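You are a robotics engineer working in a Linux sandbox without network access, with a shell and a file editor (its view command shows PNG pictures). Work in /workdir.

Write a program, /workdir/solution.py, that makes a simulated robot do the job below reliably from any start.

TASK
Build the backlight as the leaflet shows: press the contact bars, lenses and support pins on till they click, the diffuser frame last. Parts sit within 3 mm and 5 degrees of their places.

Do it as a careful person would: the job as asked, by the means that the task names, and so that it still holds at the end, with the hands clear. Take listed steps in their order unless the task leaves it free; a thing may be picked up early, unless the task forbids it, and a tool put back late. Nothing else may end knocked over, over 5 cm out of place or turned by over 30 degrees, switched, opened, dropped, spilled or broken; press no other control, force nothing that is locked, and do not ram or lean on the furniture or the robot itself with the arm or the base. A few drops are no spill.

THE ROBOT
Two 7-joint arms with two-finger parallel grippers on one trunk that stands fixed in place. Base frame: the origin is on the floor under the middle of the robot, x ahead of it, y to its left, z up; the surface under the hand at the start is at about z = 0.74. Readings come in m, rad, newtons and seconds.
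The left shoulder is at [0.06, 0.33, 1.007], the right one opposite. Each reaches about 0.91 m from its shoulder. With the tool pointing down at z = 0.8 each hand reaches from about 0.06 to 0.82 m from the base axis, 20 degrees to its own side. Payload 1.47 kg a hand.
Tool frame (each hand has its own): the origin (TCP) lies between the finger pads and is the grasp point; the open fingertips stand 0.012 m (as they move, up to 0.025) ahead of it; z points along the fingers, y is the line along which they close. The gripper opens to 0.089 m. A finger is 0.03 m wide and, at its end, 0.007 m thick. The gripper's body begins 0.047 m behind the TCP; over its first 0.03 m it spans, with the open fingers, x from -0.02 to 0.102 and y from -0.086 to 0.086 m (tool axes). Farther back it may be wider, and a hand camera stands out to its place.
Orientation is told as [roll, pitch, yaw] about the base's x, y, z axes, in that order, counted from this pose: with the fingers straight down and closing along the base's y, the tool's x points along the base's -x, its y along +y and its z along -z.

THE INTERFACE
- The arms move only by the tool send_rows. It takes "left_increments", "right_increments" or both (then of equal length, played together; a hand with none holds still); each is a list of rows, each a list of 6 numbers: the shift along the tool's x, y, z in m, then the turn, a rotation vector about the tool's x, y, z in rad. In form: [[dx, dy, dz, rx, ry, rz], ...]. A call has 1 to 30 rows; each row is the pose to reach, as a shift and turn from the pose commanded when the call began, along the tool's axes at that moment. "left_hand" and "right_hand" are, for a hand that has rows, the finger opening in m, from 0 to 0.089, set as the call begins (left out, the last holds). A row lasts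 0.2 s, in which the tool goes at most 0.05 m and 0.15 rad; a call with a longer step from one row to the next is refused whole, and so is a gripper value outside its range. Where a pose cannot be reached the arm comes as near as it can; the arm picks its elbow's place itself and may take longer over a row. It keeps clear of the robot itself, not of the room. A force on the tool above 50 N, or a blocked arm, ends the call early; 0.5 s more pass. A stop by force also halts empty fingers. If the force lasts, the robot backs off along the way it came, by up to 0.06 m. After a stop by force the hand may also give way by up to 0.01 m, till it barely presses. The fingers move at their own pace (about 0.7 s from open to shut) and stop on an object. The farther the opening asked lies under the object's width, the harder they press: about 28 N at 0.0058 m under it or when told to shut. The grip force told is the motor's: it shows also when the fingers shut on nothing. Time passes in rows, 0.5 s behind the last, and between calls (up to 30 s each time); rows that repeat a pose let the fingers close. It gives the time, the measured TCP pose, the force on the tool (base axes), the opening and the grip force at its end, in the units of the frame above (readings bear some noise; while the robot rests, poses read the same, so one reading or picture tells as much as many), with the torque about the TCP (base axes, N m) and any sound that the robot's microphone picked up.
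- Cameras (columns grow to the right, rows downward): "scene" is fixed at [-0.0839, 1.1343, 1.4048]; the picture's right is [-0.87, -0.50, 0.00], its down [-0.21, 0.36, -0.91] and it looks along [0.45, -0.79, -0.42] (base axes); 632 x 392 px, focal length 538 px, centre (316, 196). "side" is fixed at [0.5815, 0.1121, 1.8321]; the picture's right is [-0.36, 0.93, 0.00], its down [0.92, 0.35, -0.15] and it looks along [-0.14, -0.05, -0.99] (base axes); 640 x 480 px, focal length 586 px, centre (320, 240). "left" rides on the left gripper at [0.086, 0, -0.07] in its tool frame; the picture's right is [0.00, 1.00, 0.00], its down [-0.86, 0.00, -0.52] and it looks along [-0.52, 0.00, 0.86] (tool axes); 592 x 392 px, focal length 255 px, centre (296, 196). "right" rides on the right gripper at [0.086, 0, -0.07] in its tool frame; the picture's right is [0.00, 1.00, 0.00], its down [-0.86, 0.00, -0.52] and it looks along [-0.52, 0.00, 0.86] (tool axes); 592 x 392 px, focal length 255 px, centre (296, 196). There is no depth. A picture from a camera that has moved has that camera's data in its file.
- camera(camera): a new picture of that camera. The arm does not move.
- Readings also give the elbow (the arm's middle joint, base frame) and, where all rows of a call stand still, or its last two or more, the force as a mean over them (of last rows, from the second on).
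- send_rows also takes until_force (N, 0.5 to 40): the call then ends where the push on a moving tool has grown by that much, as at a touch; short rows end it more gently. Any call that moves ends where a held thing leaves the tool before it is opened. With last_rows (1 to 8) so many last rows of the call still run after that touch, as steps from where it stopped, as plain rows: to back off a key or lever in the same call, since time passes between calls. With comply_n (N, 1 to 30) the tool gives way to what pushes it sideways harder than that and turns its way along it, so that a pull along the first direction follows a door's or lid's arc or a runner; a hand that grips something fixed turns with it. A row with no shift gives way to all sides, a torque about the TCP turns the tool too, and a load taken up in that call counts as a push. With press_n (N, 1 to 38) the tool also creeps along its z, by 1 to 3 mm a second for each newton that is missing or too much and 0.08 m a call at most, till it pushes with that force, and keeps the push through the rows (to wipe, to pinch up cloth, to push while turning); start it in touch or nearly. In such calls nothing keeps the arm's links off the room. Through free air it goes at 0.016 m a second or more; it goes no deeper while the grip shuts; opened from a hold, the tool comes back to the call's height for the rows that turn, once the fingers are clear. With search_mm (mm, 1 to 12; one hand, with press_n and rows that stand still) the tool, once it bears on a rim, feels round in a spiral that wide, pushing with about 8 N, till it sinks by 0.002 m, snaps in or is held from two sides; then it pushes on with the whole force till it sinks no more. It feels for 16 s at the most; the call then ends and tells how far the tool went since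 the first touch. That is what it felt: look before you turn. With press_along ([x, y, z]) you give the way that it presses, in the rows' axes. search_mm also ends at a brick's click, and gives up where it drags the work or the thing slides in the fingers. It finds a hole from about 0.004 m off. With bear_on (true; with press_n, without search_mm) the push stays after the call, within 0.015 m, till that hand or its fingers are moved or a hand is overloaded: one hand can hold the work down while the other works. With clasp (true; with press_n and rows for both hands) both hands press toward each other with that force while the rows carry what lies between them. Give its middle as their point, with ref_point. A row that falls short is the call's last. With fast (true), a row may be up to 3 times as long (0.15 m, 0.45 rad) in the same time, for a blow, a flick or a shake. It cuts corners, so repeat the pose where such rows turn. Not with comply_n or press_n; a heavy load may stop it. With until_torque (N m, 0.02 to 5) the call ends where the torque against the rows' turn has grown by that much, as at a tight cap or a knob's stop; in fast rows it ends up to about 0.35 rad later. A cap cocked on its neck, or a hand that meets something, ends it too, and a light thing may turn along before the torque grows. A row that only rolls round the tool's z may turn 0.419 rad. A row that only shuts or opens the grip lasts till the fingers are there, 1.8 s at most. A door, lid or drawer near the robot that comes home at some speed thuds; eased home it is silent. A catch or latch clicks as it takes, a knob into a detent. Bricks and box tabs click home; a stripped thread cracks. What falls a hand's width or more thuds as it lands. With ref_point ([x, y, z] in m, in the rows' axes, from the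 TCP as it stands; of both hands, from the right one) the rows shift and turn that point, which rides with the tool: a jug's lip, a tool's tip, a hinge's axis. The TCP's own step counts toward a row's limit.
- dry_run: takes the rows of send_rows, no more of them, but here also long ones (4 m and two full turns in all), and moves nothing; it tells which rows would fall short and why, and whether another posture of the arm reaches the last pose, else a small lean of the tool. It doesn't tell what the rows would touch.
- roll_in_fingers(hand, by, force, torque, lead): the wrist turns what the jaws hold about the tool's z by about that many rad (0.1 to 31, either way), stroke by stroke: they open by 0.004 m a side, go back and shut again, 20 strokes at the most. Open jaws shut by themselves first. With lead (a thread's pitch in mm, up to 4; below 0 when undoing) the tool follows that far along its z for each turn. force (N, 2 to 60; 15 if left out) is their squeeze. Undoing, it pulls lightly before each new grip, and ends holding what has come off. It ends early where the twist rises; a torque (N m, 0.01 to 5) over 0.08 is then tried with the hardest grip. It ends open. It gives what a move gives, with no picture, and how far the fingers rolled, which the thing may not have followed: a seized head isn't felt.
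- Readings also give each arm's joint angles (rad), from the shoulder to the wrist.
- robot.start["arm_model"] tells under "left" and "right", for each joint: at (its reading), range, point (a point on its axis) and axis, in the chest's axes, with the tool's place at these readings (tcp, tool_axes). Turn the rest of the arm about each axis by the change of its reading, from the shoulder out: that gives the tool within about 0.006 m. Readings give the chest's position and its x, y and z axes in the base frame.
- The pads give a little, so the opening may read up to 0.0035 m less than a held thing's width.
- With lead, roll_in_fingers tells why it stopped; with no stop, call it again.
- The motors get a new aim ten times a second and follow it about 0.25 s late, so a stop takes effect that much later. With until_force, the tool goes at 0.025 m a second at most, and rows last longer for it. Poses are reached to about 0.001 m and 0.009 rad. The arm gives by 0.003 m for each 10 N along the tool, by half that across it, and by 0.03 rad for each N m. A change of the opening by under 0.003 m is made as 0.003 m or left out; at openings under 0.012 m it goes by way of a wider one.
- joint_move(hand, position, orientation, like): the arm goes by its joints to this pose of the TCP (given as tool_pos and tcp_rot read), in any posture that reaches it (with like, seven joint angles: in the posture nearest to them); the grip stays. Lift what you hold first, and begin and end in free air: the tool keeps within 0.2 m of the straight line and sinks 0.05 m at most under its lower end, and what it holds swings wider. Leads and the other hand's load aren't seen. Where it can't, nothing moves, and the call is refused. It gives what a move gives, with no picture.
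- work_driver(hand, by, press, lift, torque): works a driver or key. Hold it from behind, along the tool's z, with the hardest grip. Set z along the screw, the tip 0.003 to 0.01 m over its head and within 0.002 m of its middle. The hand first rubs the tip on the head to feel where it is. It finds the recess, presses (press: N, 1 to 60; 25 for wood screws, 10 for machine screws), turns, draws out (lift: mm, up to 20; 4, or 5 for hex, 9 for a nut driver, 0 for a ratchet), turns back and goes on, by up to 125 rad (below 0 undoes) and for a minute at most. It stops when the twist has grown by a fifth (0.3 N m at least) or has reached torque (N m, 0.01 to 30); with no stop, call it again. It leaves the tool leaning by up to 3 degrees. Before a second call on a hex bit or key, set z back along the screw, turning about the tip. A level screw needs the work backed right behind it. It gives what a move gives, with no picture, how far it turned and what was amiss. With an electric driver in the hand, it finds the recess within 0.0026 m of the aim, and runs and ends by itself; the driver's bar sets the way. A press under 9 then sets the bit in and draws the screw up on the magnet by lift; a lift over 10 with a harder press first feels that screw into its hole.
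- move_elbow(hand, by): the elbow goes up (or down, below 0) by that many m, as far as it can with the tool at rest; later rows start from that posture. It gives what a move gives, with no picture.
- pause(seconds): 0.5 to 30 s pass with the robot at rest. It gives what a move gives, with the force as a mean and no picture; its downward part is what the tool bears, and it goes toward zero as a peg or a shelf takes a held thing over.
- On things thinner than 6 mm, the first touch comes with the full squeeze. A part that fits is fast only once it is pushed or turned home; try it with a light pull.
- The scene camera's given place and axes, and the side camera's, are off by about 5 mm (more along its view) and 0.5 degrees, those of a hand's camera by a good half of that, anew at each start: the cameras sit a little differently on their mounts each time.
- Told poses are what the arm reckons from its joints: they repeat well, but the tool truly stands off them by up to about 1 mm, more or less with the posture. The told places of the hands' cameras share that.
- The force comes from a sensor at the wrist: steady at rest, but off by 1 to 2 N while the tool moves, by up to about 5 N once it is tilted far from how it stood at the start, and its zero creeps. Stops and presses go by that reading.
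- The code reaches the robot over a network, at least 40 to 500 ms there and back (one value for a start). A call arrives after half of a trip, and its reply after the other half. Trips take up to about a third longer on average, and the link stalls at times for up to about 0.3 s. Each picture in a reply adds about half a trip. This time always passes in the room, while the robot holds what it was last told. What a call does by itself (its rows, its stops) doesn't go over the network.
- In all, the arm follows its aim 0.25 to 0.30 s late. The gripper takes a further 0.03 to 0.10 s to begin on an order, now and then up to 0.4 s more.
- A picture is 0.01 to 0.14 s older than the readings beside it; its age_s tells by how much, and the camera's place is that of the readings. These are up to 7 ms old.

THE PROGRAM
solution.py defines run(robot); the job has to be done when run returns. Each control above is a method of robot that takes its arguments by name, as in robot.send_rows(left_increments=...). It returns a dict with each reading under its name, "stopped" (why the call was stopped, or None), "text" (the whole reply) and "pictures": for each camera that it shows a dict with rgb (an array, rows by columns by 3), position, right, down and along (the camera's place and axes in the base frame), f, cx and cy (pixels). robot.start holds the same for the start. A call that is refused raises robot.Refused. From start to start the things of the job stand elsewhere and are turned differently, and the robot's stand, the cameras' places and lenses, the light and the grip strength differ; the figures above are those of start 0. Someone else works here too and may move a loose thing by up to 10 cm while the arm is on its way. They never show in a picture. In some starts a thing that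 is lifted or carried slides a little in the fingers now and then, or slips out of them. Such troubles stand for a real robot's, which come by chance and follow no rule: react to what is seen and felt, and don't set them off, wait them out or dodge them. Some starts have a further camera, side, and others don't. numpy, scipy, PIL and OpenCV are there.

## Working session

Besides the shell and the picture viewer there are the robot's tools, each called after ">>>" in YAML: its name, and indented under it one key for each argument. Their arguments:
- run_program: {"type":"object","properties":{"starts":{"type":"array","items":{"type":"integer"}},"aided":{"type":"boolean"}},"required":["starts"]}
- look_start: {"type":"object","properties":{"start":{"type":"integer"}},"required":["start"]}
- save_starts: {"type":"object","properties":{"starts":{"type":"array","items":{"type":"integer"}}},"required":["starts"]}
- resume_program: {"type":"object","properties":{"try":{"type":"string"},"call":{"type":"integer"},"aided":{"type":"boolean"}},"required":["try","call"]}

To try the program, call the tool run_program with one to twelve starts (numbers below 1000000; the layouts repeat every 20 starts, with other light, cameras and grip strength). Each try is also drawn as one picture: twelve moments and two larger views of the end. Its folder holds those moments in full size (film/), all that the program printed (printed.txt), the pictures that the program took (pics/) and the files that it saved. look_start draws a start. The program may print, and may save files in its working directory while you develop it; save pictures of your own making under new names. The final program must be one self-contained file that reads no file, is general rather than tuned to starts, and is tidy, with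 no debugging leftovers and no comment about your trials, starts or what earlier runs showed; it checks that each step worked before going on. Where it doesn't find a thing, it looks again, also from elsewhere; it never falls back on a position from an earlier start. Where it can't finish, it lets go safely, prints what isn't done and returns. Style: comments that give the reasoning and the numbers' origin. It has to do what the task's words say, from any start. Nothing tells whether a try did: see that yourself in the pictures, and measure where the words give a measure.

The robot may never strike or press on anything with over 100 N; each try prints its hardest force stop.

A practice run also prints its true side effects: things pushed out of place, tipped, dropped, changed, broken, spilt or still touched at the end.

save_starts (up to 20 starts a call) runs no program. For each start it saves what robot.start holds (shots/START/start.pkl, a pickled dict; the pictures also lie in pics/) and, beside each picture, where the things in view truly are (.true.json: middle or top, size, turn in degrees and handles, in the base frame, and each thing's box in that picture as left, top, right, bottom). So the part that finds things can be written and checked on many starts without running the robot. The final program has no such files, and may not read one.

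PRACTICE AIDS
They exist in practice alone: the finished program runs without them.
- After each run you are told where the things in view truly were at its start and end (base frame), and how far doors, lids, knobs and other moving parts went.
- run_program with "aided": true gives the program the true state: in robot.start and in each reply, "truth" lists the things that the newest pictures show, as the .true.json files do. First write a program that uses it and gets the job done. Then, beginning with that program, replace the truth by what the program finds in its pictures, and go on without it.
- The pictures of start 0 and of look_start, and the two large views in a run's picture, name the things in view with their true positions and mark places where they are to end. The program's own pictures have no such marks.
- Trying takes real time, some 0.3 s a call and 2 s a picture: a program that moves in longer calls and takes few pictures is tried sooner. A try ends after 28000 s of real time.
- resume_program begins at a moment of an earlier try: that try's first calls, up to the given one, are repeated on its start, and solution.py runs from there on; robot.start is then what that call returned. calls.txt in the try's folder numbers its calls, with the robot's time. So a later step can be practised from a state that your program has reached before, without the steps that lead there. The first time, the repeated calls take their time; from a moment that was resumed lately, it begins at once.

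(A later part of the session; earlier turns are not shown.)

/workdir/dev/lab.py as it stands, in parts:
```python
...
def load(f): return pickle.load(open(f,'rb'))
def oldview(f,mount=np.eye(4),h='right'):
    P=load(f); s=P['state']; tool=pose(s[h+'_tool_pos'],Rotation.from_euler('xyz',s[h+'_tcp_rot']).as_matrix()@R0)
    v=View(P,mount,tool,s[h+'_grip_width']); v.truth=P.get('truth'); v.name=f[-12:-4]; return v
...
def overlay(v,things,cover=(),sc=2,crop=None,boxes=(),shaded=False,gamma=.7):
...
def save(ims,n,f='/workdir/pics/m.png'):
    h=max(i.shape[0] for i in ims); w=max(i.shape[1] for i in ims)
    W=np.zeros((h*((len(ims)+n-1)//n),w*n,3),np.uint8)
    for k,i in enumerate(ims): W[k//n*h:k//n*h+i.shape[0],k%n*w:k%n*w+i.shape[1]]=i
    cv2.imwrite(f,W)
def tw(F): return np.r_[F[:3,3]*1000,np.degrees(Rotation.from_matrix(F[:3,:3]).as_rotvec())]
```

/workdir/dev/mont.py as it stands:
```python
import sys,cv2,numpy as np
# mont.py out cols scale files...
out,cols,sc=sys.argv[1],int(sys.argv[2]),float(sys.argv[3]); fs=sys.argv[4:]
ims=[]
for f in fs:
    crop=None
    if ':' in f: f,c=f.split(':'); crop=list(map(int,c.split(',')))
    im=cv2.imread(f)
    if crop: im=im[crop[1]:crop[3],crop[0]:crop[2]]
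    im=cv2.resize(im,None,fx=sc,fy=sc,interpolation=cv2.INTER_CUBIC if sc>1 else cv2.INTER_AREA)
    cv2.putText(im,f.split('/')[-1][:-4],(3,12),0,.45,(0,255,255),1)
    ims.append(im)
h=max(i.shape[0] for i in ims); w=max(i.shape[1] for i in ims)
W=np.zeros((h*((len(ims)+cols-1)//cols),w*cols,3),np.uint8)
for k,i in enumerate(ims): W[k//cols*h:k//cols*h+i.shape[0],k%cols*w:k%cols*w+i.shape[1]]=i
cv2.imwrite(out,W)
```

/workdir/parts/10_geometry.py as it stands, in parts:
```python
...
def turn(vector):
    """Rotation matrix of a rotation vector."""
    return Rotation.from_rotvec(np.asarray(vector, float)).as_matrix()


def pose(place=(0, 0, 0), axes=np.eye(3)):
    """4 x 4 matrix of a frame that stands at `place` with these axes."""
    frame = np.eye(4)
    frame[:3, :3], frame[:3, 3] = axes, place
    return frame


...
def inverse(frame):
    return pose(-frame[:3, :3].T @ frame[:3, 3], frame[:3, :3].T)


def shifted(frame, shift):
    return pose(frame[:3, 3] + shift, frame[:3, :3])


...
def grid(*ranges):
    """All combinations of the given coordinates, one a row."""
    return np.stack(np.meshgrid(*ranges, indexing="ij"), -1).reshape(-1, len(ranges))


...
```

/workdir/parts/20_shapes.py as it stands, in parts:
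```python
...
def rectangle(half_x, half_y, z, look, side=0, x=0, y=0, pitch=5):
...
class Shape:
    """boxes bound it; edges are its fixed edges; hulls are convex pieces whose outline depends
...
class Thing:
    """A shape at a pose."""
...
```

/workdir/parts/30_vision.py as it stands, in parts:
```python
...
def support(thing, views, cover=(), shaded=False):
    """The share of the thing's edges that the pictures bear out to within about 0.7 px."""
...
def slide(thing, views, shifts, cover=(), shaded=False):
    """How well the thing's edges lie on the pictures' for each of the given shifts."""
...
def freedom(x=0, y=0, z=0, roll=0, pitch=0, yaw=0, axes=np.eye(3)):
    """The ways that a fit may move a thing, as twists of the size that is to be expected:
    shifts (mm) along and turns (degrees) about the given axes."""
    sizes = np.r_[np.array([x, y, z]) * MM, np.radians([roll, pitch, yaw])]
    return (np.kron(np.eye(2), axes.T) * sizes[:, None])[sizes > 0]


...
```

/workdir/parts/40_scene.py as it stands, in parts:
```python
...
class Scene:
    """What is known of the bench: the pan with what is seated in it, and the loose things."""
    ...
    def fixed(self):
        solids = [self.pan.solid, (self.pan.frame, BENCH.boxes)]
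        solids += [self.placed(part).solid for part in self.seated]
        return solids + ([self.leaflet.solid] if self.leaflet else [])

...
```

```bash
cd /workdir; cat dev/lab.py dev/t3.py dev/base.py; python dev/lst.py
```

```text
import glob,pickle,sys,time,json,os
exec(''.join(open(f).read() for f in sorted(glob.glob('/workdir/parts/*.py'))))
np.set_printoptions(precision=2,suppress=True,linewidth=160)
R0=np.diag([-1.,1,-1])
def load(f): return pickle.load(open(f,'rb'))
def oldview(f,mount=np.eye(4),h='right'):
    P=load(f); s=P['state']; tool=pose(s[h+'_tool_pos'],Rotation.from_euler('xyz',s[h+'_tcp_rot']).as_matrix()@R0)
    v=View(P,mount,tool,s[h+'_grip_width']); v.truth=P.get('truth'); v.name=f[-12:-4]; return v
def from_truth(t):
    sh={'led strip':STRIP,'contact bar':BAR,'led lens':LENS,'support pin':PIN,'diffuser frame':FRAME,'backlight pan':PAN}.get(t['name'])
    if sh is None: return None
    hz={STRIP:2,BAR:5.5,LENS:4.5,PIN:8.75,FRAME:11,PAN:14}[sh]*MM; a=np.radians(t['yaw'])
    R=turn([0,0,a+(0 if sh is BAR or sh.round else np.pi/2)])
    if t['tilt'] and sh.round: R=R@turn([0,np.radians(t['tilt']),0])
    return Thing(sh,pose(np.array(t['centre'])-hz*R[:,2],R))
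def overlay(v,things,cover=(),sc=2,crop=None,boxes=(),shaded=False,gamma=.7):
    im=cv2.resize(v.rgb,None,fx=sc,fy=sc,interpolation=cv2.INTER_CUBIC); im=(np.clip(im/255,0,1)**gamma*255).astype('uint8')[:,:,::-1].copy()
    S=lambda p:tuple(np.round(((p+.5)*sc-.5)*16).astype(int))
    for t in things:
        p,n,l=v.edges(t,cover,shaded)
        if not len(p): continue
        o,c=v.match(p,n,l,2)
        for q,oo,cc in zip(v.project(p),o,c): cv2.circle(im,S(q),12,(0,255,0) if abs(oo)<.7 and cc>.4 else (0,0,255),-1,cv2.LINE_AA,4)
    for F,B in boxes:
        for b in B:
            c=carry(F,corners_of(b))
            for i in range(8):
                for j in(1,2,4):
                    if not i&j:
                        L=np.linspace(c[i],c[i|j],20); L=L[v.local(L)[:,2]>.02]
                        if len(L)>1: cv2.line(im,S(v.project(L[0])),S(v.project(L[-1])),(255,0,255),1,cv2.LINE_AA,4)
    if crop is not None:
        (u,w),r=v.project(np.array(crop[0])),crop[1]; im=cv2.getRectSubPix(im,(2*r*sc,2*r*sc),(float(u*sc),float(w*sc)))
    cv2.putText(im,getattr(v,'name',''),(3,12),0,.45,(0,255,255),1)
    return im
def save(ims,n,f='/workdir/pics/m.png'):
    h=max(i.shape[0] for i in ims); w=max(i.shape[1] for i in ims)
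    W=np.zeros((h*((len(ims)+n-1)//n),w*n,3),np.uint8)
    for k,i in enumerate(ims): W[k//n*h:k//n*h+i.shape[0],k%n*w:k%n*w+i.shape[1]]=i
    cv2.imwrite(f,W)
def tw(F): return np.r_[F[:3,3]*1000,np.degrees(Rotation.from_matrix(F[:3,:3]).as_rotvec())]
from lab import *
def desc(T): return f"{T.shape.name[-4:]} {np.round(T.middle*1000,1).tolist()} t{np.degrees(T.tilt):.0f} h{np.degrees(heading(T.frame[:3,2] if T.shape.round else T.frame[:3,0])):.0f}"
ims=[]
for s in(26,29,32,37):
    D=f'../runs/006_start{s}/'; m=np.load(f'mount{s}.npy'); sc=Scene(); t0=time.time()
    v=oldview(D+'g0.pkl'); ok=sc.find_pan(v); print(s,ok,tw(sc.pan.frame),round(support(sc.pan,[v]),2),'t',round(time.time()-t0,1))
    sc.pan.frame=np.load(f'pan{s}.npy'); vs=[oldview(D+n+'.pkl',m) for n in('g0','c0','s2')]; t0=time.time()
    sc.find_leaflet(vs); print('  leaflet',(sc.leaflet.frame[:3,3]-sc.pan.frame[:3,3])*1000,np.degrees(heading(sc.leaflet.frame[:3,0])),support(sc.leaflet,vs) if sc.leaflet.shape is LEAFLET else None,'t',round(time.time()-t0,1)); t0=time.time()
    ims.append(overlay(vs[2],[sc.leaflet],sc.fixed()[:2],sc=1))
    for v in vs[:2]:
        for sh in(STRIP,BAR,FRAME): sc.find_long(v,sh)
    print('  ',[desc(T) for T in sc.loose],'t',round(time.time()-t0,1))
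    truth={}
    for n in('s0','s1','s2','s3'):
        v=oldview(D+n+'.pkl',m); t0=time.time(); sc.loose=[t for t in sc.loose if not t.shape.round]; sc.find_small(v)
        tr=[T for T in map(from_truth,v.truth) if T and T.shape.round and v.sees(T.middle[None],sc.fixed())[0]]
        out=[]
        for T in tr:
            f=[p for p in sc.loose if p.shape.round and np.linalg.norm((p.middle-T.middle)[:2])<.009]
            out.append(f"{f[0].score:.2f}"+('' if f[0].shape is T.shape and abs(f[0].tilt-T.tilt)<.3 else '!') if f else f'MISS({desc(T)} d{np.linalg.norm(v.eye-T.middle):.2f})')
        print('  ',n,out,'false',[(desc(p),round(p.score,2)) for p in sc.loose if p.shape.round and not any(np.linalg.norm((p.middle-T.middle)[:2])<.009 for T in map(from_truth,v.truth) if T)],'t',round(time.time()-t0,1))
save(ims,2)
import numpy as np, cv2, pickle, time
from scipy.spatial.transform import Rotation as Rot
R0=np.diag([-1.,1.,-1.])
def ori(roll=0,pitch=0,yaw=0): return Rot.from_euler('xyz',[roll,pitch,yaw]).as_matrix()@R0
class Bot:
    def __init__(s,robot):
        s.r=robot; s.last=dict(robot.start); s.cmd={h:s.pose(h) for h in('left','right')}
    def upd(s,rep):
        for k,v in rep.items(): s.last[k]=v
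        return rep
    def pose(s,h): return np.array(s.last[h+'_tool_pos']),ori(*s.last[h+'_tcp_rot'])
    def show(s,h,tag,rep=None):
        l=s.last; x=''
        if rep: x=' | '.join(t for t in rep['text'].split('\n') if not t.startswith(('t:','left_','right_','chest','left joints','right joints')))
        print(tag,l['t'],np.round(np.array(l[h+'_tool_pos'])*1000,1).tolist(),l[h+'_tcp_rot'],'F',l[h+'_force'],'M',l[h+'_moment'],'w',l[h+'_grip_width'],l[h+'_grip_force'],x)
    def move(s,h,p,R=None,step=0.04,rstep=0.13,grip=None,**kw):
        p0,Rc=s.cmd[h]; p=np.array(p,float)
        if R is None: R=Rc
        d=Rc.T@(p-p0); w=Rot.from_matrix(Rc.T@R).as_rotvec()
        n=int(max(1,np.ceil(np.linalg.norm(d)/step),np.ceil(np.linalg.norm(w)/rstep)))
        if n>30:
            rep=s.move(h,p0+Rc@d/2,Rc@Rot.from_rotvec(w/2).as_matrix(),step,rstep,grip,**kw)
            if rep['stopped']: return rep
            return s.move(h,p,R,step,rstep,grip,**kw)
        rows=[list(map(float,np.r_[d,w]*(i+1)/n)) for i in range(n)]
        a={h+'_increments':rows}
        if grip is not None: a[h+'_hand']=grip
        rep=s.upd(s.r.send_rows(**a,**kw))
        pm,Rm=s.pose(h)
        if rep['stopped']:
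            u=(p-p0)/max(1e-9,np.linalg.norm(p-p0)); s.cmd[h]=(p0+u*(u@(pm-p0)),R)
        elif np.linalg.norm(pm-p)>.004: s.show(h,'SHORT',rep); s.cmd[h]=(pm,Rm)
        else: s.cmd[h]=(p,R)
        return rep
    def rel(s,h,d,**kw): return s.move(h,s.cmd[h][0]+d,**kw)
    def still(s,h,n=1,**kw):
        rep=s.upd(s.r.send_rows(**{h+'_increments':[[0.]*6]*n},**kw)); s.cmd[h]=(s.pose(h)[0],s.cmd[h][1]); return rep
    def grip(s,h,w,n=1):
        return s.upd(s.r.send_rows(**{h+'_increments':[[0.]*6]*n,h+'_hand':w}))
    def pic(s,c,name=None):
        rep=s.upd(s.r.camera(camera=c)); P=rep['pictures'][c]
        if name:
            pickle.dump(dict(P,truth=rep.get('truth'),state={k:v for k,v in s.last.items() if k not in('pictures','truth','arm_model')}),open(name+'.pkl','wb'))
            cv2.imwrite(name+'.png',P['rgb'][:,:,::-1])
        return P
    def cam_at(s,h,target,dist,R,**kw):
        a=R@np.array([-0.517,0,0.856]); c=np.array(target)-dist*a
        return s.move(h,c-R@np.array([.086,0,-.07]),R,**kw)
def T(st,name): 
    return [t for t in st['truth'] if name in t['name']]
def stretch(h,p,R):
    S=np.array([.06,.33 if h=='left' else -.33,1.007]); z=R[:,2]; v=np.array(p)-.2468*z-S
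    a=v@z; return np.hypot(a,np.linalg.norm(v-a*z)-.076)
def pull(h,p,R,lim=.632):
    p=np.array(p,float); S=np.array([.06,.33 if h=='left' else -.33])
    while stretch(h,p,R)>lim: p[:2]+=.002*(S-p[:2])/np.linalg.norm(S-p[:2])
    return p
def campose(target,dist,R):
    a=R@np.array([-0.517,0,0.856]); return np.array(target)-dist*a-R@np.array([.086,0,-.07])
python3.13: can't open file '/workdir/dev/lst.py': [Errno 2] No such file or directory
```

```bash
cd /workdir; python lst.py | cut -c1-400; ls shots | head -30; ls shots/0; ls runs/006_start29 | head -80; ls start0/pics
```

```text
0 pan[0.573, 0.055] y-90 |bar -143,250 y-90|bar -143,320 y-90|frame 10,288 y-90|lens -149,-295|lens -114,-185|lens 129,-263 T|pin -70,-215 y-90|pin 92,-333 y21 t90
1 pan[0.473, 0.005] y-90 |leaflet 253,27 y-87|bar -144,227 y98|bar -117,394 y-81|frame 31,336 y-91|lens -121,-157|lens 105,-394 T|lens 127,-281 T|pin -159,-279 y68 t90|pin -70,-215 y-90
2 pan[0.523, -0.045] y-90 |bar -173,208 y-90|bar -143,320 y-90|frame 10,288 y-90|lens -186,-241|lens -146,-132|lens 201,-328 T|pin -70,-215 y-90|pin 82,-412 T y60 t90
3 pan[0.473, -0.095] y-90 |leaflet 264,36 y-84|bar -143,250 y-90|bar -143,320 y-90|frame 10,288 y-90|lens -156,-221|lens 90,-374|lens 90,-256|pin -70,-215 y-90|pin -39,-243 y39 t90
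4 pan[0.473, -0.045] y-90 |leaflet 268,93 y-81|bar -143,250 y-90|bar -143,320 y-90|frame 10,288 y-90|lens 6,-148|lens 88,-259|lens 96,-368|pin -193,-237 y-176 t90|pin -70,-215 y-90
5 pan[0.473, -0.145] y-90 |leaflet 254,-10 y-94|bar -143,250 y-90|bar -143,320 y-90|frame 10,288 y-90|lens -170,-237|lens -43,-177|lens 128,-271 T|pin -70,-215 y-90|pin 90,-243 y-124 t90
6 pan[0.623, -0.145] y-90 |bar -143,250 y-90|bar -143,320 y-90|frame 10,288 y-90|lens 27,-163|lens 128,-380 T|lens 129,-316 T|pin -70,-215 y-90|pin 86,-295 y-161 t90
7 pan[0.623, 0.005] y-90 |bar -143,320 y-90|bar -142,219 y-91|frame 10,288 y-90|lens -165,-225|lens -161,-262|lens 91,-298|pin -120,-285 y-63 t90|pin -70,-215 y-90
8 pan[0.623, -0.095] y-90 |bar -143,320 y-90|bar -140,219 y99|frame 10,288 y-90|lens -148,-255|lens 134,-89 T|pin -157,-315 y-158 t90|pin -70,-215 y-90
9 pan[0.573, 0.005] y-90 |bar -149,394 y-100|bar -143,250 y-90|frame 10,288 y-90|lens 87,-258|lens 142,-108 T t180|pin -174,-288 y-152 t90|pin -70,-215 y-90
10 pan[0.473, -0.095] y-90 |leaflet 266,83 y-81|bar -143,250 y-90|bar -143,320 y-90|frame 10,288 y-90|lens -132,-294|lens -36,-194|lens 91,-280|pin -70,-285 y-90|pin -70,-215 y-90
11 pan[0.473, -0.045] y-90 |leaflet 247,-67 y-89|bar -143,250 y-90|bar -143,320 y-90|frame 10,288 y-90|lens -140,-276|lens 87,-360|lens 98,-192|pin -70,-285 y-90|pin -70,-215 y-90
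12 pan[0.523, -0.045] y-90 |leaflet 266,87 y-93|bar -143,250 y-90|bar -143,320 y-90|frame 10,288 y-90|lens -72,-160|lens 84,-406 T t180|lens 92,-305|pin -70,-215 y-90
13 pan[0.523, -0.145] y-90 |bar -143,250 y-90|bar -143,320 y-90|frame 10,288 y-90|lens -167,-303|lens -158,-208|lens 88,-251|pin -123,-294 y103 t90|pin -70,-215 y-90
14 pan[0.473, -0.145] y-90 |leaflet 268,23 y-91|bar -143,250 y-90|bar -143,320 y-90|frame 10,288 y-90|lens -199,-161|lens -149,-281|lens 127,-316 T|pin -70,-285 y-90|pin -70,-215 y-90
15 pan[0.423, -0.045] y-90 |leaflet 261,97 y-89|bar -143,250 y-90|bar -143,320 y-90|frame 10,288 y-90|lens -132,-300|lens 96,-339|lens 135,-121 T|pin -70,-215 y-90|pin 94,-254 y93 t90
16 pan[0.473, -0.095] y-90 |leaflet 257,64 y-93|bar -143,250 y-90|bar -143,320 y-90|frame 10,288 y-90|lens -122,-298|lens 87,-275|lens 111,-127|pin -156,-281 y57 t90|pin -70,-215 y-90
17 pan[0.473, -0.095] y-90 |leaflet 268,-25 y-95|bar -143,250 y-90|bar -143,320 y-90|frame 10,288 y-90|lens 77,-246|lens 97,-386 T t56|lens 101,-119|pin -148,-242 y-117 t90|pin -70,-215 y-90
18 pan[0.623, 0.055] y-90 |bar -143,250 y-90|bar -143,320 y-90|frame 10,288 y-90|lens -171,-162|lens 93,-306|lens 128,-325 T|pin -187,-248 y133 t90|pin -70,-215 y-90
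19 pan[0.423, 0.005] y-90 |leaflet 267,-29 y-89|bar -143,250 y-90|bar -135,392 y97|frame 10,288 y-90|lens -122,-181|lens 82,-233|lens 93,-346|pin -70,-215 y-90
0
1
10
11
12
13
14
15
16
17
18
19
2
3
4
5
6
7
8
9
pics
start.pkl
c0.pkl
c0.png
c1.pkl
c1.png
c2.pkl
c2.png
c3.pkl
c3.png
c4.pkl
c4.png
calls.txt
film
film.png
g0.pkl
g0.png
k00.pkl
k00.png
k01.pkl
k01.png
k02.pkl
k02.png
k03.pkl
k03.png
k04.pkl
k04.png
k05.pkl
k05.png
k06.pkl
k06.png
pics
printed.txt
s0.pkl
s0.png
s1.pkl
s1.png
s2.pkl
s2.png
s3.pkl
s3.png
solution.py
000_left.json
000_left.png
000_right.json
000_right.png
000_scene.json
000_scene.png
000_side.json
000_side.png
```

View /workdir/start0/pics/000_scene.png

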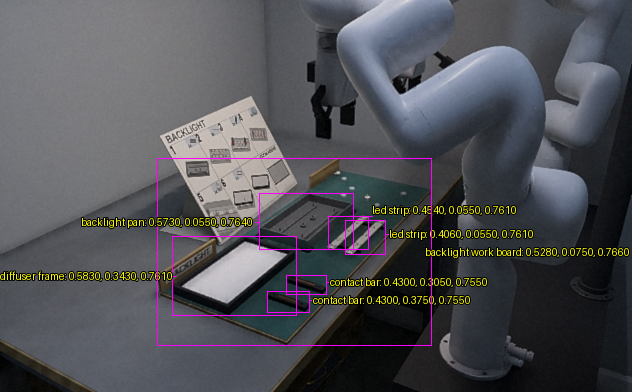

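View /workdir/start0/pics/000_right.png

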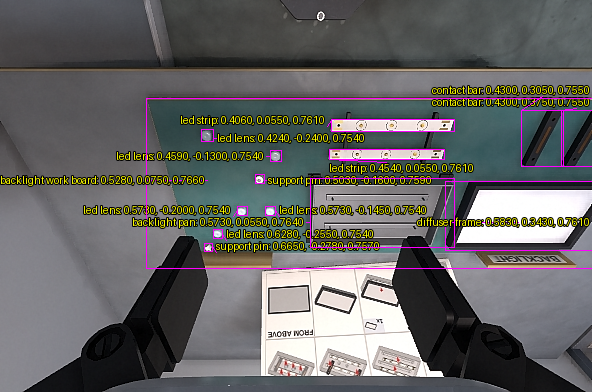

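```bash
cd /workdir; grep -n -i -E "snap|search|press" runs/007_start3/printed.txt | cut -c1-420 | head -24; echo; grep -h -i -E "short|dry|reach" runs/00[689]*/printed.txt runs/010*/printed.txt | cut -c1-520 | head -12; python - <<'E'
import pickle
s=pickle.load(open('shots/0/start.pkl','rb'))
print([k for k in s]); print(s['text'][:200]); print(s['arm_model']['right'])
E
```

```text
18:search 207.6 [506.6, -45.2, 788.8] [0.0, 0.0, -1.573] F [0.1, -0.3, 0.9] M [0.01, -0.1, -0.02] w 0.018 28.0 the right tool went since the first touch: [-0.0034, -0.0012, -0.0022] | heard: snap | stopped in row 5 (right hand): it sank and bears again, or is held from two sides; the commanded pose is now the measured one
28:along 18 236.6 [506.7, -94.9, 788.2] [0.001, 0.003, -1.574] F [-6.2, -2.0, 19.8] M [-0.12, 0.1, -0.01] w 0.018 28.2 heard: snap
47:search 332.7 [472.5, -72.0, 786.8] [0.023, 0.007, -1.566] F [0.3, -0.2, 0.9] M [-0.05, -0.18, 0.0] w 0.0139 28.3 the right tool went since the first touch: [-0.0049, 0.0004, -0.0053] | heard: snap | stopped in row 5 (right hand): it sank and bears again, or is held from two sides; the commanded pose is now the measured one
72:press 8 448.4 [401.4, -96.3, 812.2] [-0.004, -0.011, 1.569] F [-0.2, -1.9, 3.5] M [0.56, -0.04, 0.04] w 0.0081 27.9 
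73:press 14 450.4 [401.7, -96.3, 811.0] [-0.003, -0.007, 1.57] F [-3.2, 1.4, 11.2] M [0.55, 0.0, 0.08] w 0.0081 27.9 
74:press 20 452.4 [402.1, -96.7, 810.8] [-0.005, -0.002, 1.571] F [-5.1, 4.0, 18.0] M [0.52, 0.04, 0.09] w 0.0081 27.4 

SHORT 10.7 [533.6, -140.5, 881.1] [0.001, 0.0, -0.358] F [-0.1, 0.3, 0.2] M [-0.04, -0.01, 0.0] w 0.0888 0.0 right hand out of reach, approached as far as the arm can: row 4 (row 4: joint 7 at its end (1 is at the shoulder); short by 0.005 m and 0.122 rad)
SHORT 11.7 [533.6, -140.6, 881.2] [0.003, 0.002, -0.358] F [-0.3, 0.1, -0.1] M [-0.01, -0.05, 0.0] w 0.0888 0.1 right hand out of reach, approached as far as the arm can: row 1 (row 1: joint 7 at its end (1 is at the shoulder); short by 0.002 m and 0.122 rad)
SHORT 12.7 [533.6, -140.7, 881.2] [0.003, 0.002, -0.358] F [0.2, 0.1, 0.1] M [-0.01, 0.03, 0.0] w 0.0888 0.1 right hand out of reach, approached as far as the arm can: row 1 (row 1: joint 7 at its end (1 is at the shoulder); short by 0.005 m and 0.122 rad)
SHORT 21.6 [700.0, -299.1, 906.9] [-0.002, -0.002, -0.417] F [-0.2, 0.1, -0.1] M [-0.01, -0.03, -0.01] w 0.0888 0.0 right hand out of reach, approached as far as the arm can: row 4 (row 4: joint 7 at its end (1 is at the shoulder); short by 0.013 m and 0.105 rad)
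SHORT 22.4 [700.0, -299.0, 907.1] [-0.002, -0.002, -0.417] F [0.0, 0.2, 0.0] M [-0.02, 0.0, -0.01] w 0.0888 0.0 right hand out of reach, approached as far as the arm can: row 1 (row 1: joint 7 at its end (1 is at the shoulder); short by 0.007 m and 0.122 rad)
SHORT 23.2 [700.0, -299.0, 907.0] [-0.002, -0.002, -0.417] F [0.0, 0.1, 0.1] M [-0.01, 0.0, -0.01] w 0.0888 0.0 right hand out of reach, approached as far as the arm can: row 1 (row 1: joint 7 at its end (1 is at the shoulder); short by 0.008 m and 0.122 rad)
SHORT 24.2 [700.0, -299.0, 907.0] [-0.002, -0.002, -0.417] F [0.0, 0.1, 0.1] M [-0.01, 0.01, -0.01] w 0.0888 0.1 right hand out of reach, approached as far as the arm can: row 1 (row 1: joint 7 at its end (1 is at the shoulder); short by 0.017 m and 0.122 rad)
SHORT 29.5 [679.7, -460.1, 831.8] [0.003, 0.003, -0.716] F [-0.1, 0.1, -0.1] M [-0.02, -0.02, -0.01] w 0.0888 0.0 right hand out of reach, approached as far as the arm can: row 7 (row 7: joint 7 at its end (1 is at the shoulder); short by 0.014 m and 0.122 rad)
SHORT 30.5 [679.7, -460.1, 831.8] [0.004, 0.002, -0.714] F [-0.1, 0.0, 0.1] M [0.01, 0.0, -0.01] w 0.0888 0.1 right hand out of reach, approached as far as the arm can: row 1 (row 1: joint 7 at its end (1 is at the shoulder); short by 0.006 m and 0.122 rad)
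SHORT 34.3 [692.6, -366.4, 831.4] [-0.005, 0.005, -0.558] F [-0.4, 0.0, 0.0] M [0.0, -0.05, 0.0] w 0.0888 0.0 right hand out of reach, approached as far as the arm can: row 5 (row 5: joint 7 at its end (1 is at the shoulder); short by 0.005 m and 0.052 rad)
SHORT 35.3 [692.5, -367.0, 831.4] [-0.005, 0.003, -0.565] F [-0.1, 0.2, 0.0] M [-0.02, -0.01, 0.0] w 0.0888 0.1 right hand out of reach, approached as far as the arm can: row 1 (row 1: joint 7 at its end (1 is at the shoulder); short by 0.007 m and 0.122 rad)
SHORT 42.5 [716.4, -444.1, 835.6] [0.0, -0.004, -0.595] F [0.2, 0.2, 0.1] M [-0.02, 0.04, -0.01] w 0.0888 0.2 right hand out of reach, approached as far as the arm can: row 6 (row 6: joint 7 at its end (1 is at the shoulder); short by 0.001 m and 0.122 rad)
['stopped', 'text', 't', 'left_tool_pos', 'left_tcp_rot', 'left_force', 'left_moment', 'left_grip_width', 'left_grip_force', 'left_joint angles', 'left_elbow', 'right_tool_pos', 'right_tcp_rot', 'right_force', 'right_moment', 'right_grip_width', 'right_grip_force', 'right_joint angles', 'right_elbow', 'chest position', 'chest axes', 'pictures', 'arm_model']
t: 0.0
left_tool_pos: [0.3975, 0.2382, 1.0939]
left_tcp_rot: [0.002, -0.002, 0.002]
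left_force: [0.0, 0.0, 0.0]
left_moment: [0.0, 0.0, 0.0]
left_grip_width: 0.0889
left_grip_force: 0.1
left_joint ang
{'at': [0.80233, -0.27454, -0.14137, 1.98025, -0.03857, 1.43326, -2.46999], 'range': [[-3.05433, 3.05433], [-2.02458, 2.05949], [-3.05433, 3.05433], [-0.05236, 3.15905], [-3.05433, 3.05433], [-1.65806, 3.10669], [-3.05433, 3.05433]], 'point': [[0.06, -0.33, 0.0], [0.06, -0.33, 0.0], [0.0048, -0.3871, 0.282], [0.0449, -0.3563, 0.2961], [0.3207, -0.141, 0.3259], [0.3207, -0.141, 0.3259], [0.3802, -0.0937, 0.2289]], 'axis': [[0.0, 0.0, 1.0], [-0.719, 0.695, 0.0], [-0.1884, -0.1949, 0.9626], [-0.6175, 0.7856, 0.0382], [0.7755, 0.6162, -0.1371], [-0.6221, 0.7829, 0.0001], [-0.0001, 0.0001, -1.0]], 'slides': [False, False, False, False, False, False, False], 'tcp': [0.3802, -0.0937, 0.0791], 'tool_axes': [[-1.0, 0.0002, 0.0001], [0.0002, 1.0, 0.0001], [-0.0001, 0.0001, -1.0]]}
```

```bash
cd /workdir; sed -n '/^def run/,$p' runs/010_start29/solution.py | cut -c1-220 | head -70; head -5 runs/010_start29/calls.txt | cut -c1-300
```

```text
def run(robot):
    b=Bot(robot); st=robot.start; h='right'
    def go(p,pitch,yaw,**k): return b.move(h,p,ori(0,pitch,yaw),**k)
    def look(name,kind,near):
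        b.pic(h,name); ts=[t for t in b.last['truth'] if kind in t['name']]
        t=min(ts,key=lambda t:np.linalg.norm(np.array(t['centre'][:2])-near[:2])); print('  ',name,t['centre'],t['tilt'],t['yaw'],t['foot_top_z'],'rel',np.round(b.pose(h)[1].T@(t['centre']-b.pose(h)[0])*1000,1).tolist(),
    def pick(c,yaw,x0,zs,op):
        R=ori(0,0,yaw); p=np.array(c)-R@[x0,0,0]
        go(np.r_[p[:2],.83],0,yaw,grip=op); go(np.r_[p[:2],zs+.031],0,yaw)
        go(np.r_[p[:2],zs+.020],0,yaw,step=.002,until_force=3)
        b.grip(h,0.,3); b.rel(h,[0,0,.06])
    spot=np.array([.49,-.29]); yaw=-1.57; edge=-.375
    go(np.r_[spot,.86],0,yaw)
    go(np.r_[spot,.785],0,yaw); go(np.r_[spot,.77],0,yaw,step=.002,until_force=2); b.grip(h,.028,3); b.rel(h,[0,0,.06]); t=look('a','lens',spot)
    def push(t,k,hz):
        c=np.array(t['centre']); go([c[0],c[1]+.032,.83],0,yaw,grip=0.); go([c[0],c[1]+.032,.74+.025+hz],0,yaw)
        go([c[0],c[1]+.003,.74+.025+hz+.002],0,yaw,step=.015); b.rel(h,[0,0,.05]); return look(f'{k}push','lens',c)
    for k,(mode,d) in enumerate([('tip',.003),('lean',.006),('tip',.005),('lean',.007),('tip',.002),('lean',.005)]):
        print(mode,d)
        zs=.74 if t['centre'][2]<.749 else .75
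        if t['tilt'] not in(0,180): break
        if mode=='tip':
            pick(t['centre'],yaw,0,zs,.028); go([.47,edge-d,.83],0,yaw); go([.47,edge-d,.782],0,yaw); go([.47,edge-d,.77],0,yaw,step=.002,until_force=2)
            b.grip(h,.024,3); b.rel(h,[0,0,.05]); t=look(f'{k}rel','lens',np.array([.47,edge]))
        else:
            x0=-.011; pick(t['centre'],yaw,x0,zs,.028); R=ori(0,1.13,yaw); off=R@[x0,0,.0215]; spot=np.array([.47,edge-d])
            b.move(h,np.r_[spot,.80]-off,R); b.move(h,np.r_[spot,.758]-off,R); b.move(h,np.r_[spot,.742]-off,R,step=.002,until_force=2); look(f'{k}touch','lens',spot)
            b.grip(h,.024,3); b.rel(h,R@[0,0,-.03]+[0,0,.015]); b.rel(h,[0,0,.03]); go(np.r_[spot,.84],0,yaw); t=look(f'{k}rel','lens',spot)
        if t['tilt'] not in(0,180): t=push(t,k,.0135)
        if abs(t['centre'][1]-edge)<.027 and t['tilt'] in(0,180):
            pick(t['centre'],0.,0,.74 if t['centre'][2]<.749 else .75,.024) if abs(t['centre'][1]-edge)>.021 else pick(t['centre'],yaw,min(.012,.017-abs(t['centre'][1]-edge)),.74,.026)
            spot=np.array([.49,-.32]); go(np.r_[spot,.83],0,yaw); go(np.r_[spot,.785],0,yaw); go(np.r_[spot,.77],0,yaw,step=.002,until_force=2); b.grip(h,.028,3); b.rel(h,[0,0,.06]); t=look(f'{k}back','lens',spot)
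1 2.2 s send_rows
2 4.6 s joint_move
3 4.7 s dry_run
4 4.8 s dry_run
5 4.9 s dry_run
```

```bash
cd /workdir; python dev/mont.py pics/m.png 3 0.9 runs/006_start29/{g0,c0,s0,s1,s2,s3}.png; grep -n "x0" runs/008_start29/solution.py | cut -c1-260 | head
```

```text
73:    def pick(c,yaw,x0,zs,op):
74:        R=ori(0,0,yaw); p=np.array(c)-R@[x0,0,0]
78:    def tip(spot,yaw,y0,lean,x0,z0,op,tag,kind):
79:        go(np.r_[spot,.86],0,yaw,y0); R=ori(0,lean,yaw); off=R@[x0,0,z0]
```

View /workdir/pics/m.png

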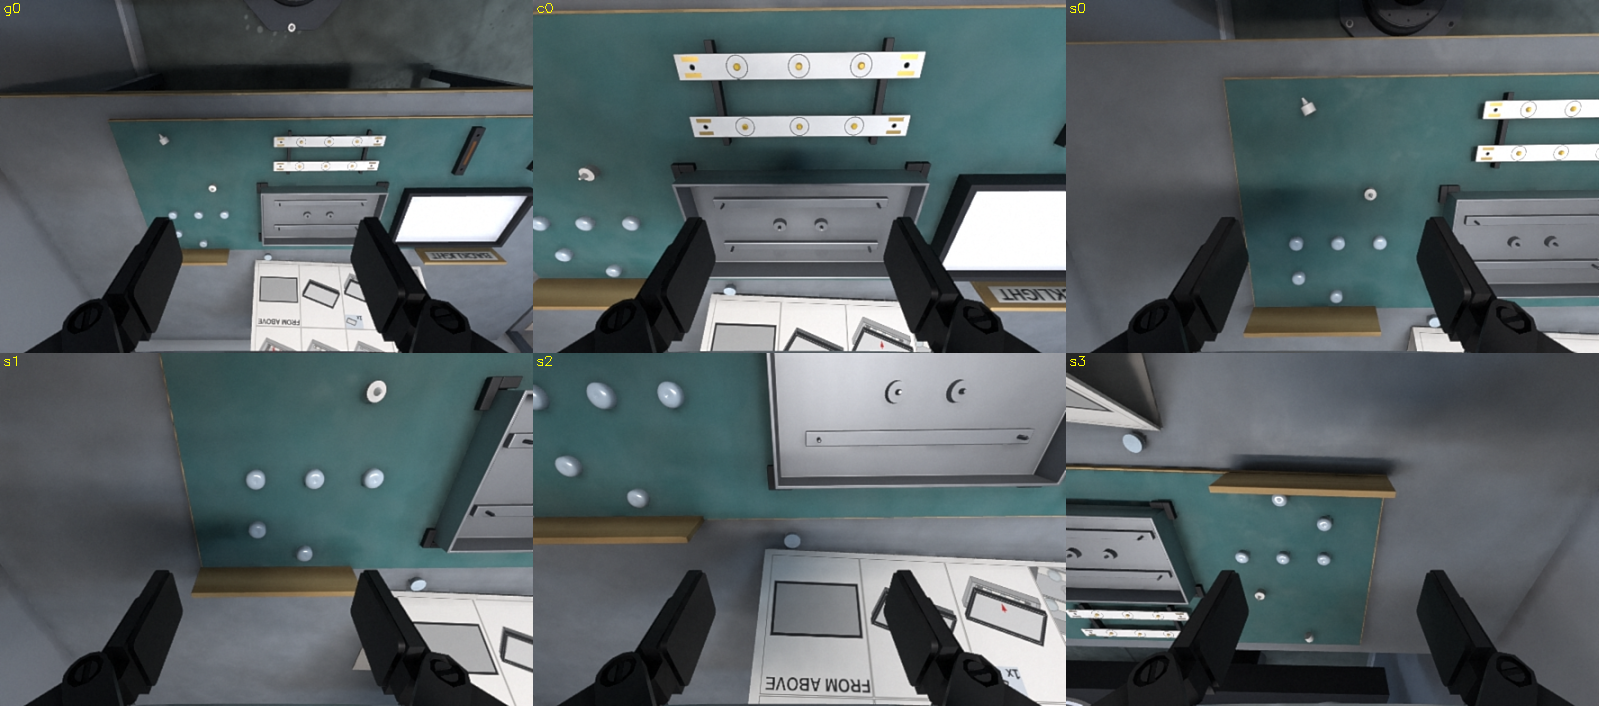

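```bash
cd /workdir/dev; cat > t4.py <<'E'
from lab import *
ims=[]
for s in(29,32,37,26):
    D=f'../runs/006_start{s}/'; m=np.load(f'mount{s}.npy'); sc=Scene(); sc.pan=Thing(PAN,np.load(f'pan{s}.npy'))
    vs=[oldview(D+n+'.pkl',m) for n in('g0','c0','c3','c4','s2','s3')]
    tr=[t for v in vs for t in v.truth if 'leaflet' in t['name']]
    if tr: print(s,{k:tr[0][k] for k in tr[0] if k!='box'}, sc.pan.frame[:3,3])
    best=[]
    for z in(-10,-5,0,5,10):
        shifts = grid(np.arange(-60, 61, 2), np.arange(-160, 161, 5), [0]) * MM
        for hw in(160,180,200,210,220):
            sh=Shape('l',[box((0,330),(-hw,hw),(-200,0))],edges=[rectangle(165,hw,0,BRIGHT,x=165,pitch=8)])
            for yaw in np.radians(np.arange(-9,10,1.5)):
                page=Thing(sh,pose(sc.at(175,0,z),turn(yaw*UP)@turn([0,-LEAFLET_SLOPE,0])))
                q=slide(page,vs[:2]+vs[4:5],shifts,sc.fixed()[:2]); best.append((q.max(),z,hw,Thing(sh,shifted(page.frame,shifts[q.argmax()]))))
    best.sort(key=lambda e:-e[0])
    for q,z,hw,p in best[:3]:
        fit([(p,freedom(5,6,5,pitch=3,yaw=2))],vs,sc.fixed()[:2],reaches=(6,4,3,2,2)); print('  ',round(q,2),z,hw,tw(inverse(sc.pan.frame)@p.frame),round(support(p,vs,sc.fixed()[:2]),2))
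    ims+=[overlay(v,[best[0][3]],sc.fixed()[:2],sc=1) for v in (vs[0],vs[4],vs[5])]
    if s==32: break
save(ims,3)
E
time python t4.py
```

```text
29 {'name': 'backlight leaflet', 'centre': [0.838, 0.068, 0.873], 'size': [0.42, 0.193, 0.265], 'yaw': -94.0, 'tilt': 0, 'foot_top_z': [0.74, 1.005]} [0.57 0.   0.75]
   0.73 -5 210 [169.27  70.52  -2.74  -1.81 -57.49  -3.77] 0.71
   0.71 -5 220 [169.98  80.48  -2.72  -1.82 -57.41  -3.77] 0.7
   0.71 -5 200 [168.59  60.54  -2.78  -1.82 -57.47  -3.77] 0.7
32 {'name': 'backlight leaflet', 'centre': [0.789, 0.043, 0.873], 'size': [0.42, 0.193, 0.265], 'yaw': -93.0, 'tilt': 0, 'foot_top_z': [0.74, 1.005]} [ 0.52 -0.04  0.75]
   0.75 -5 200 [168.08  81.62  -3.12  -1.45 -55.7   -2.95] 0.86
   0.73 -5 210 [168.58  91.6   -3.07  -1.45 -55.72  -2.94] 0.86
   0.72 -5 180 [166.97  61.65  -3.15  -1.45 -55.71  -2.94] 0.86
real	0m27.687s
user	0m27.390s
sys	0m3.055s
```

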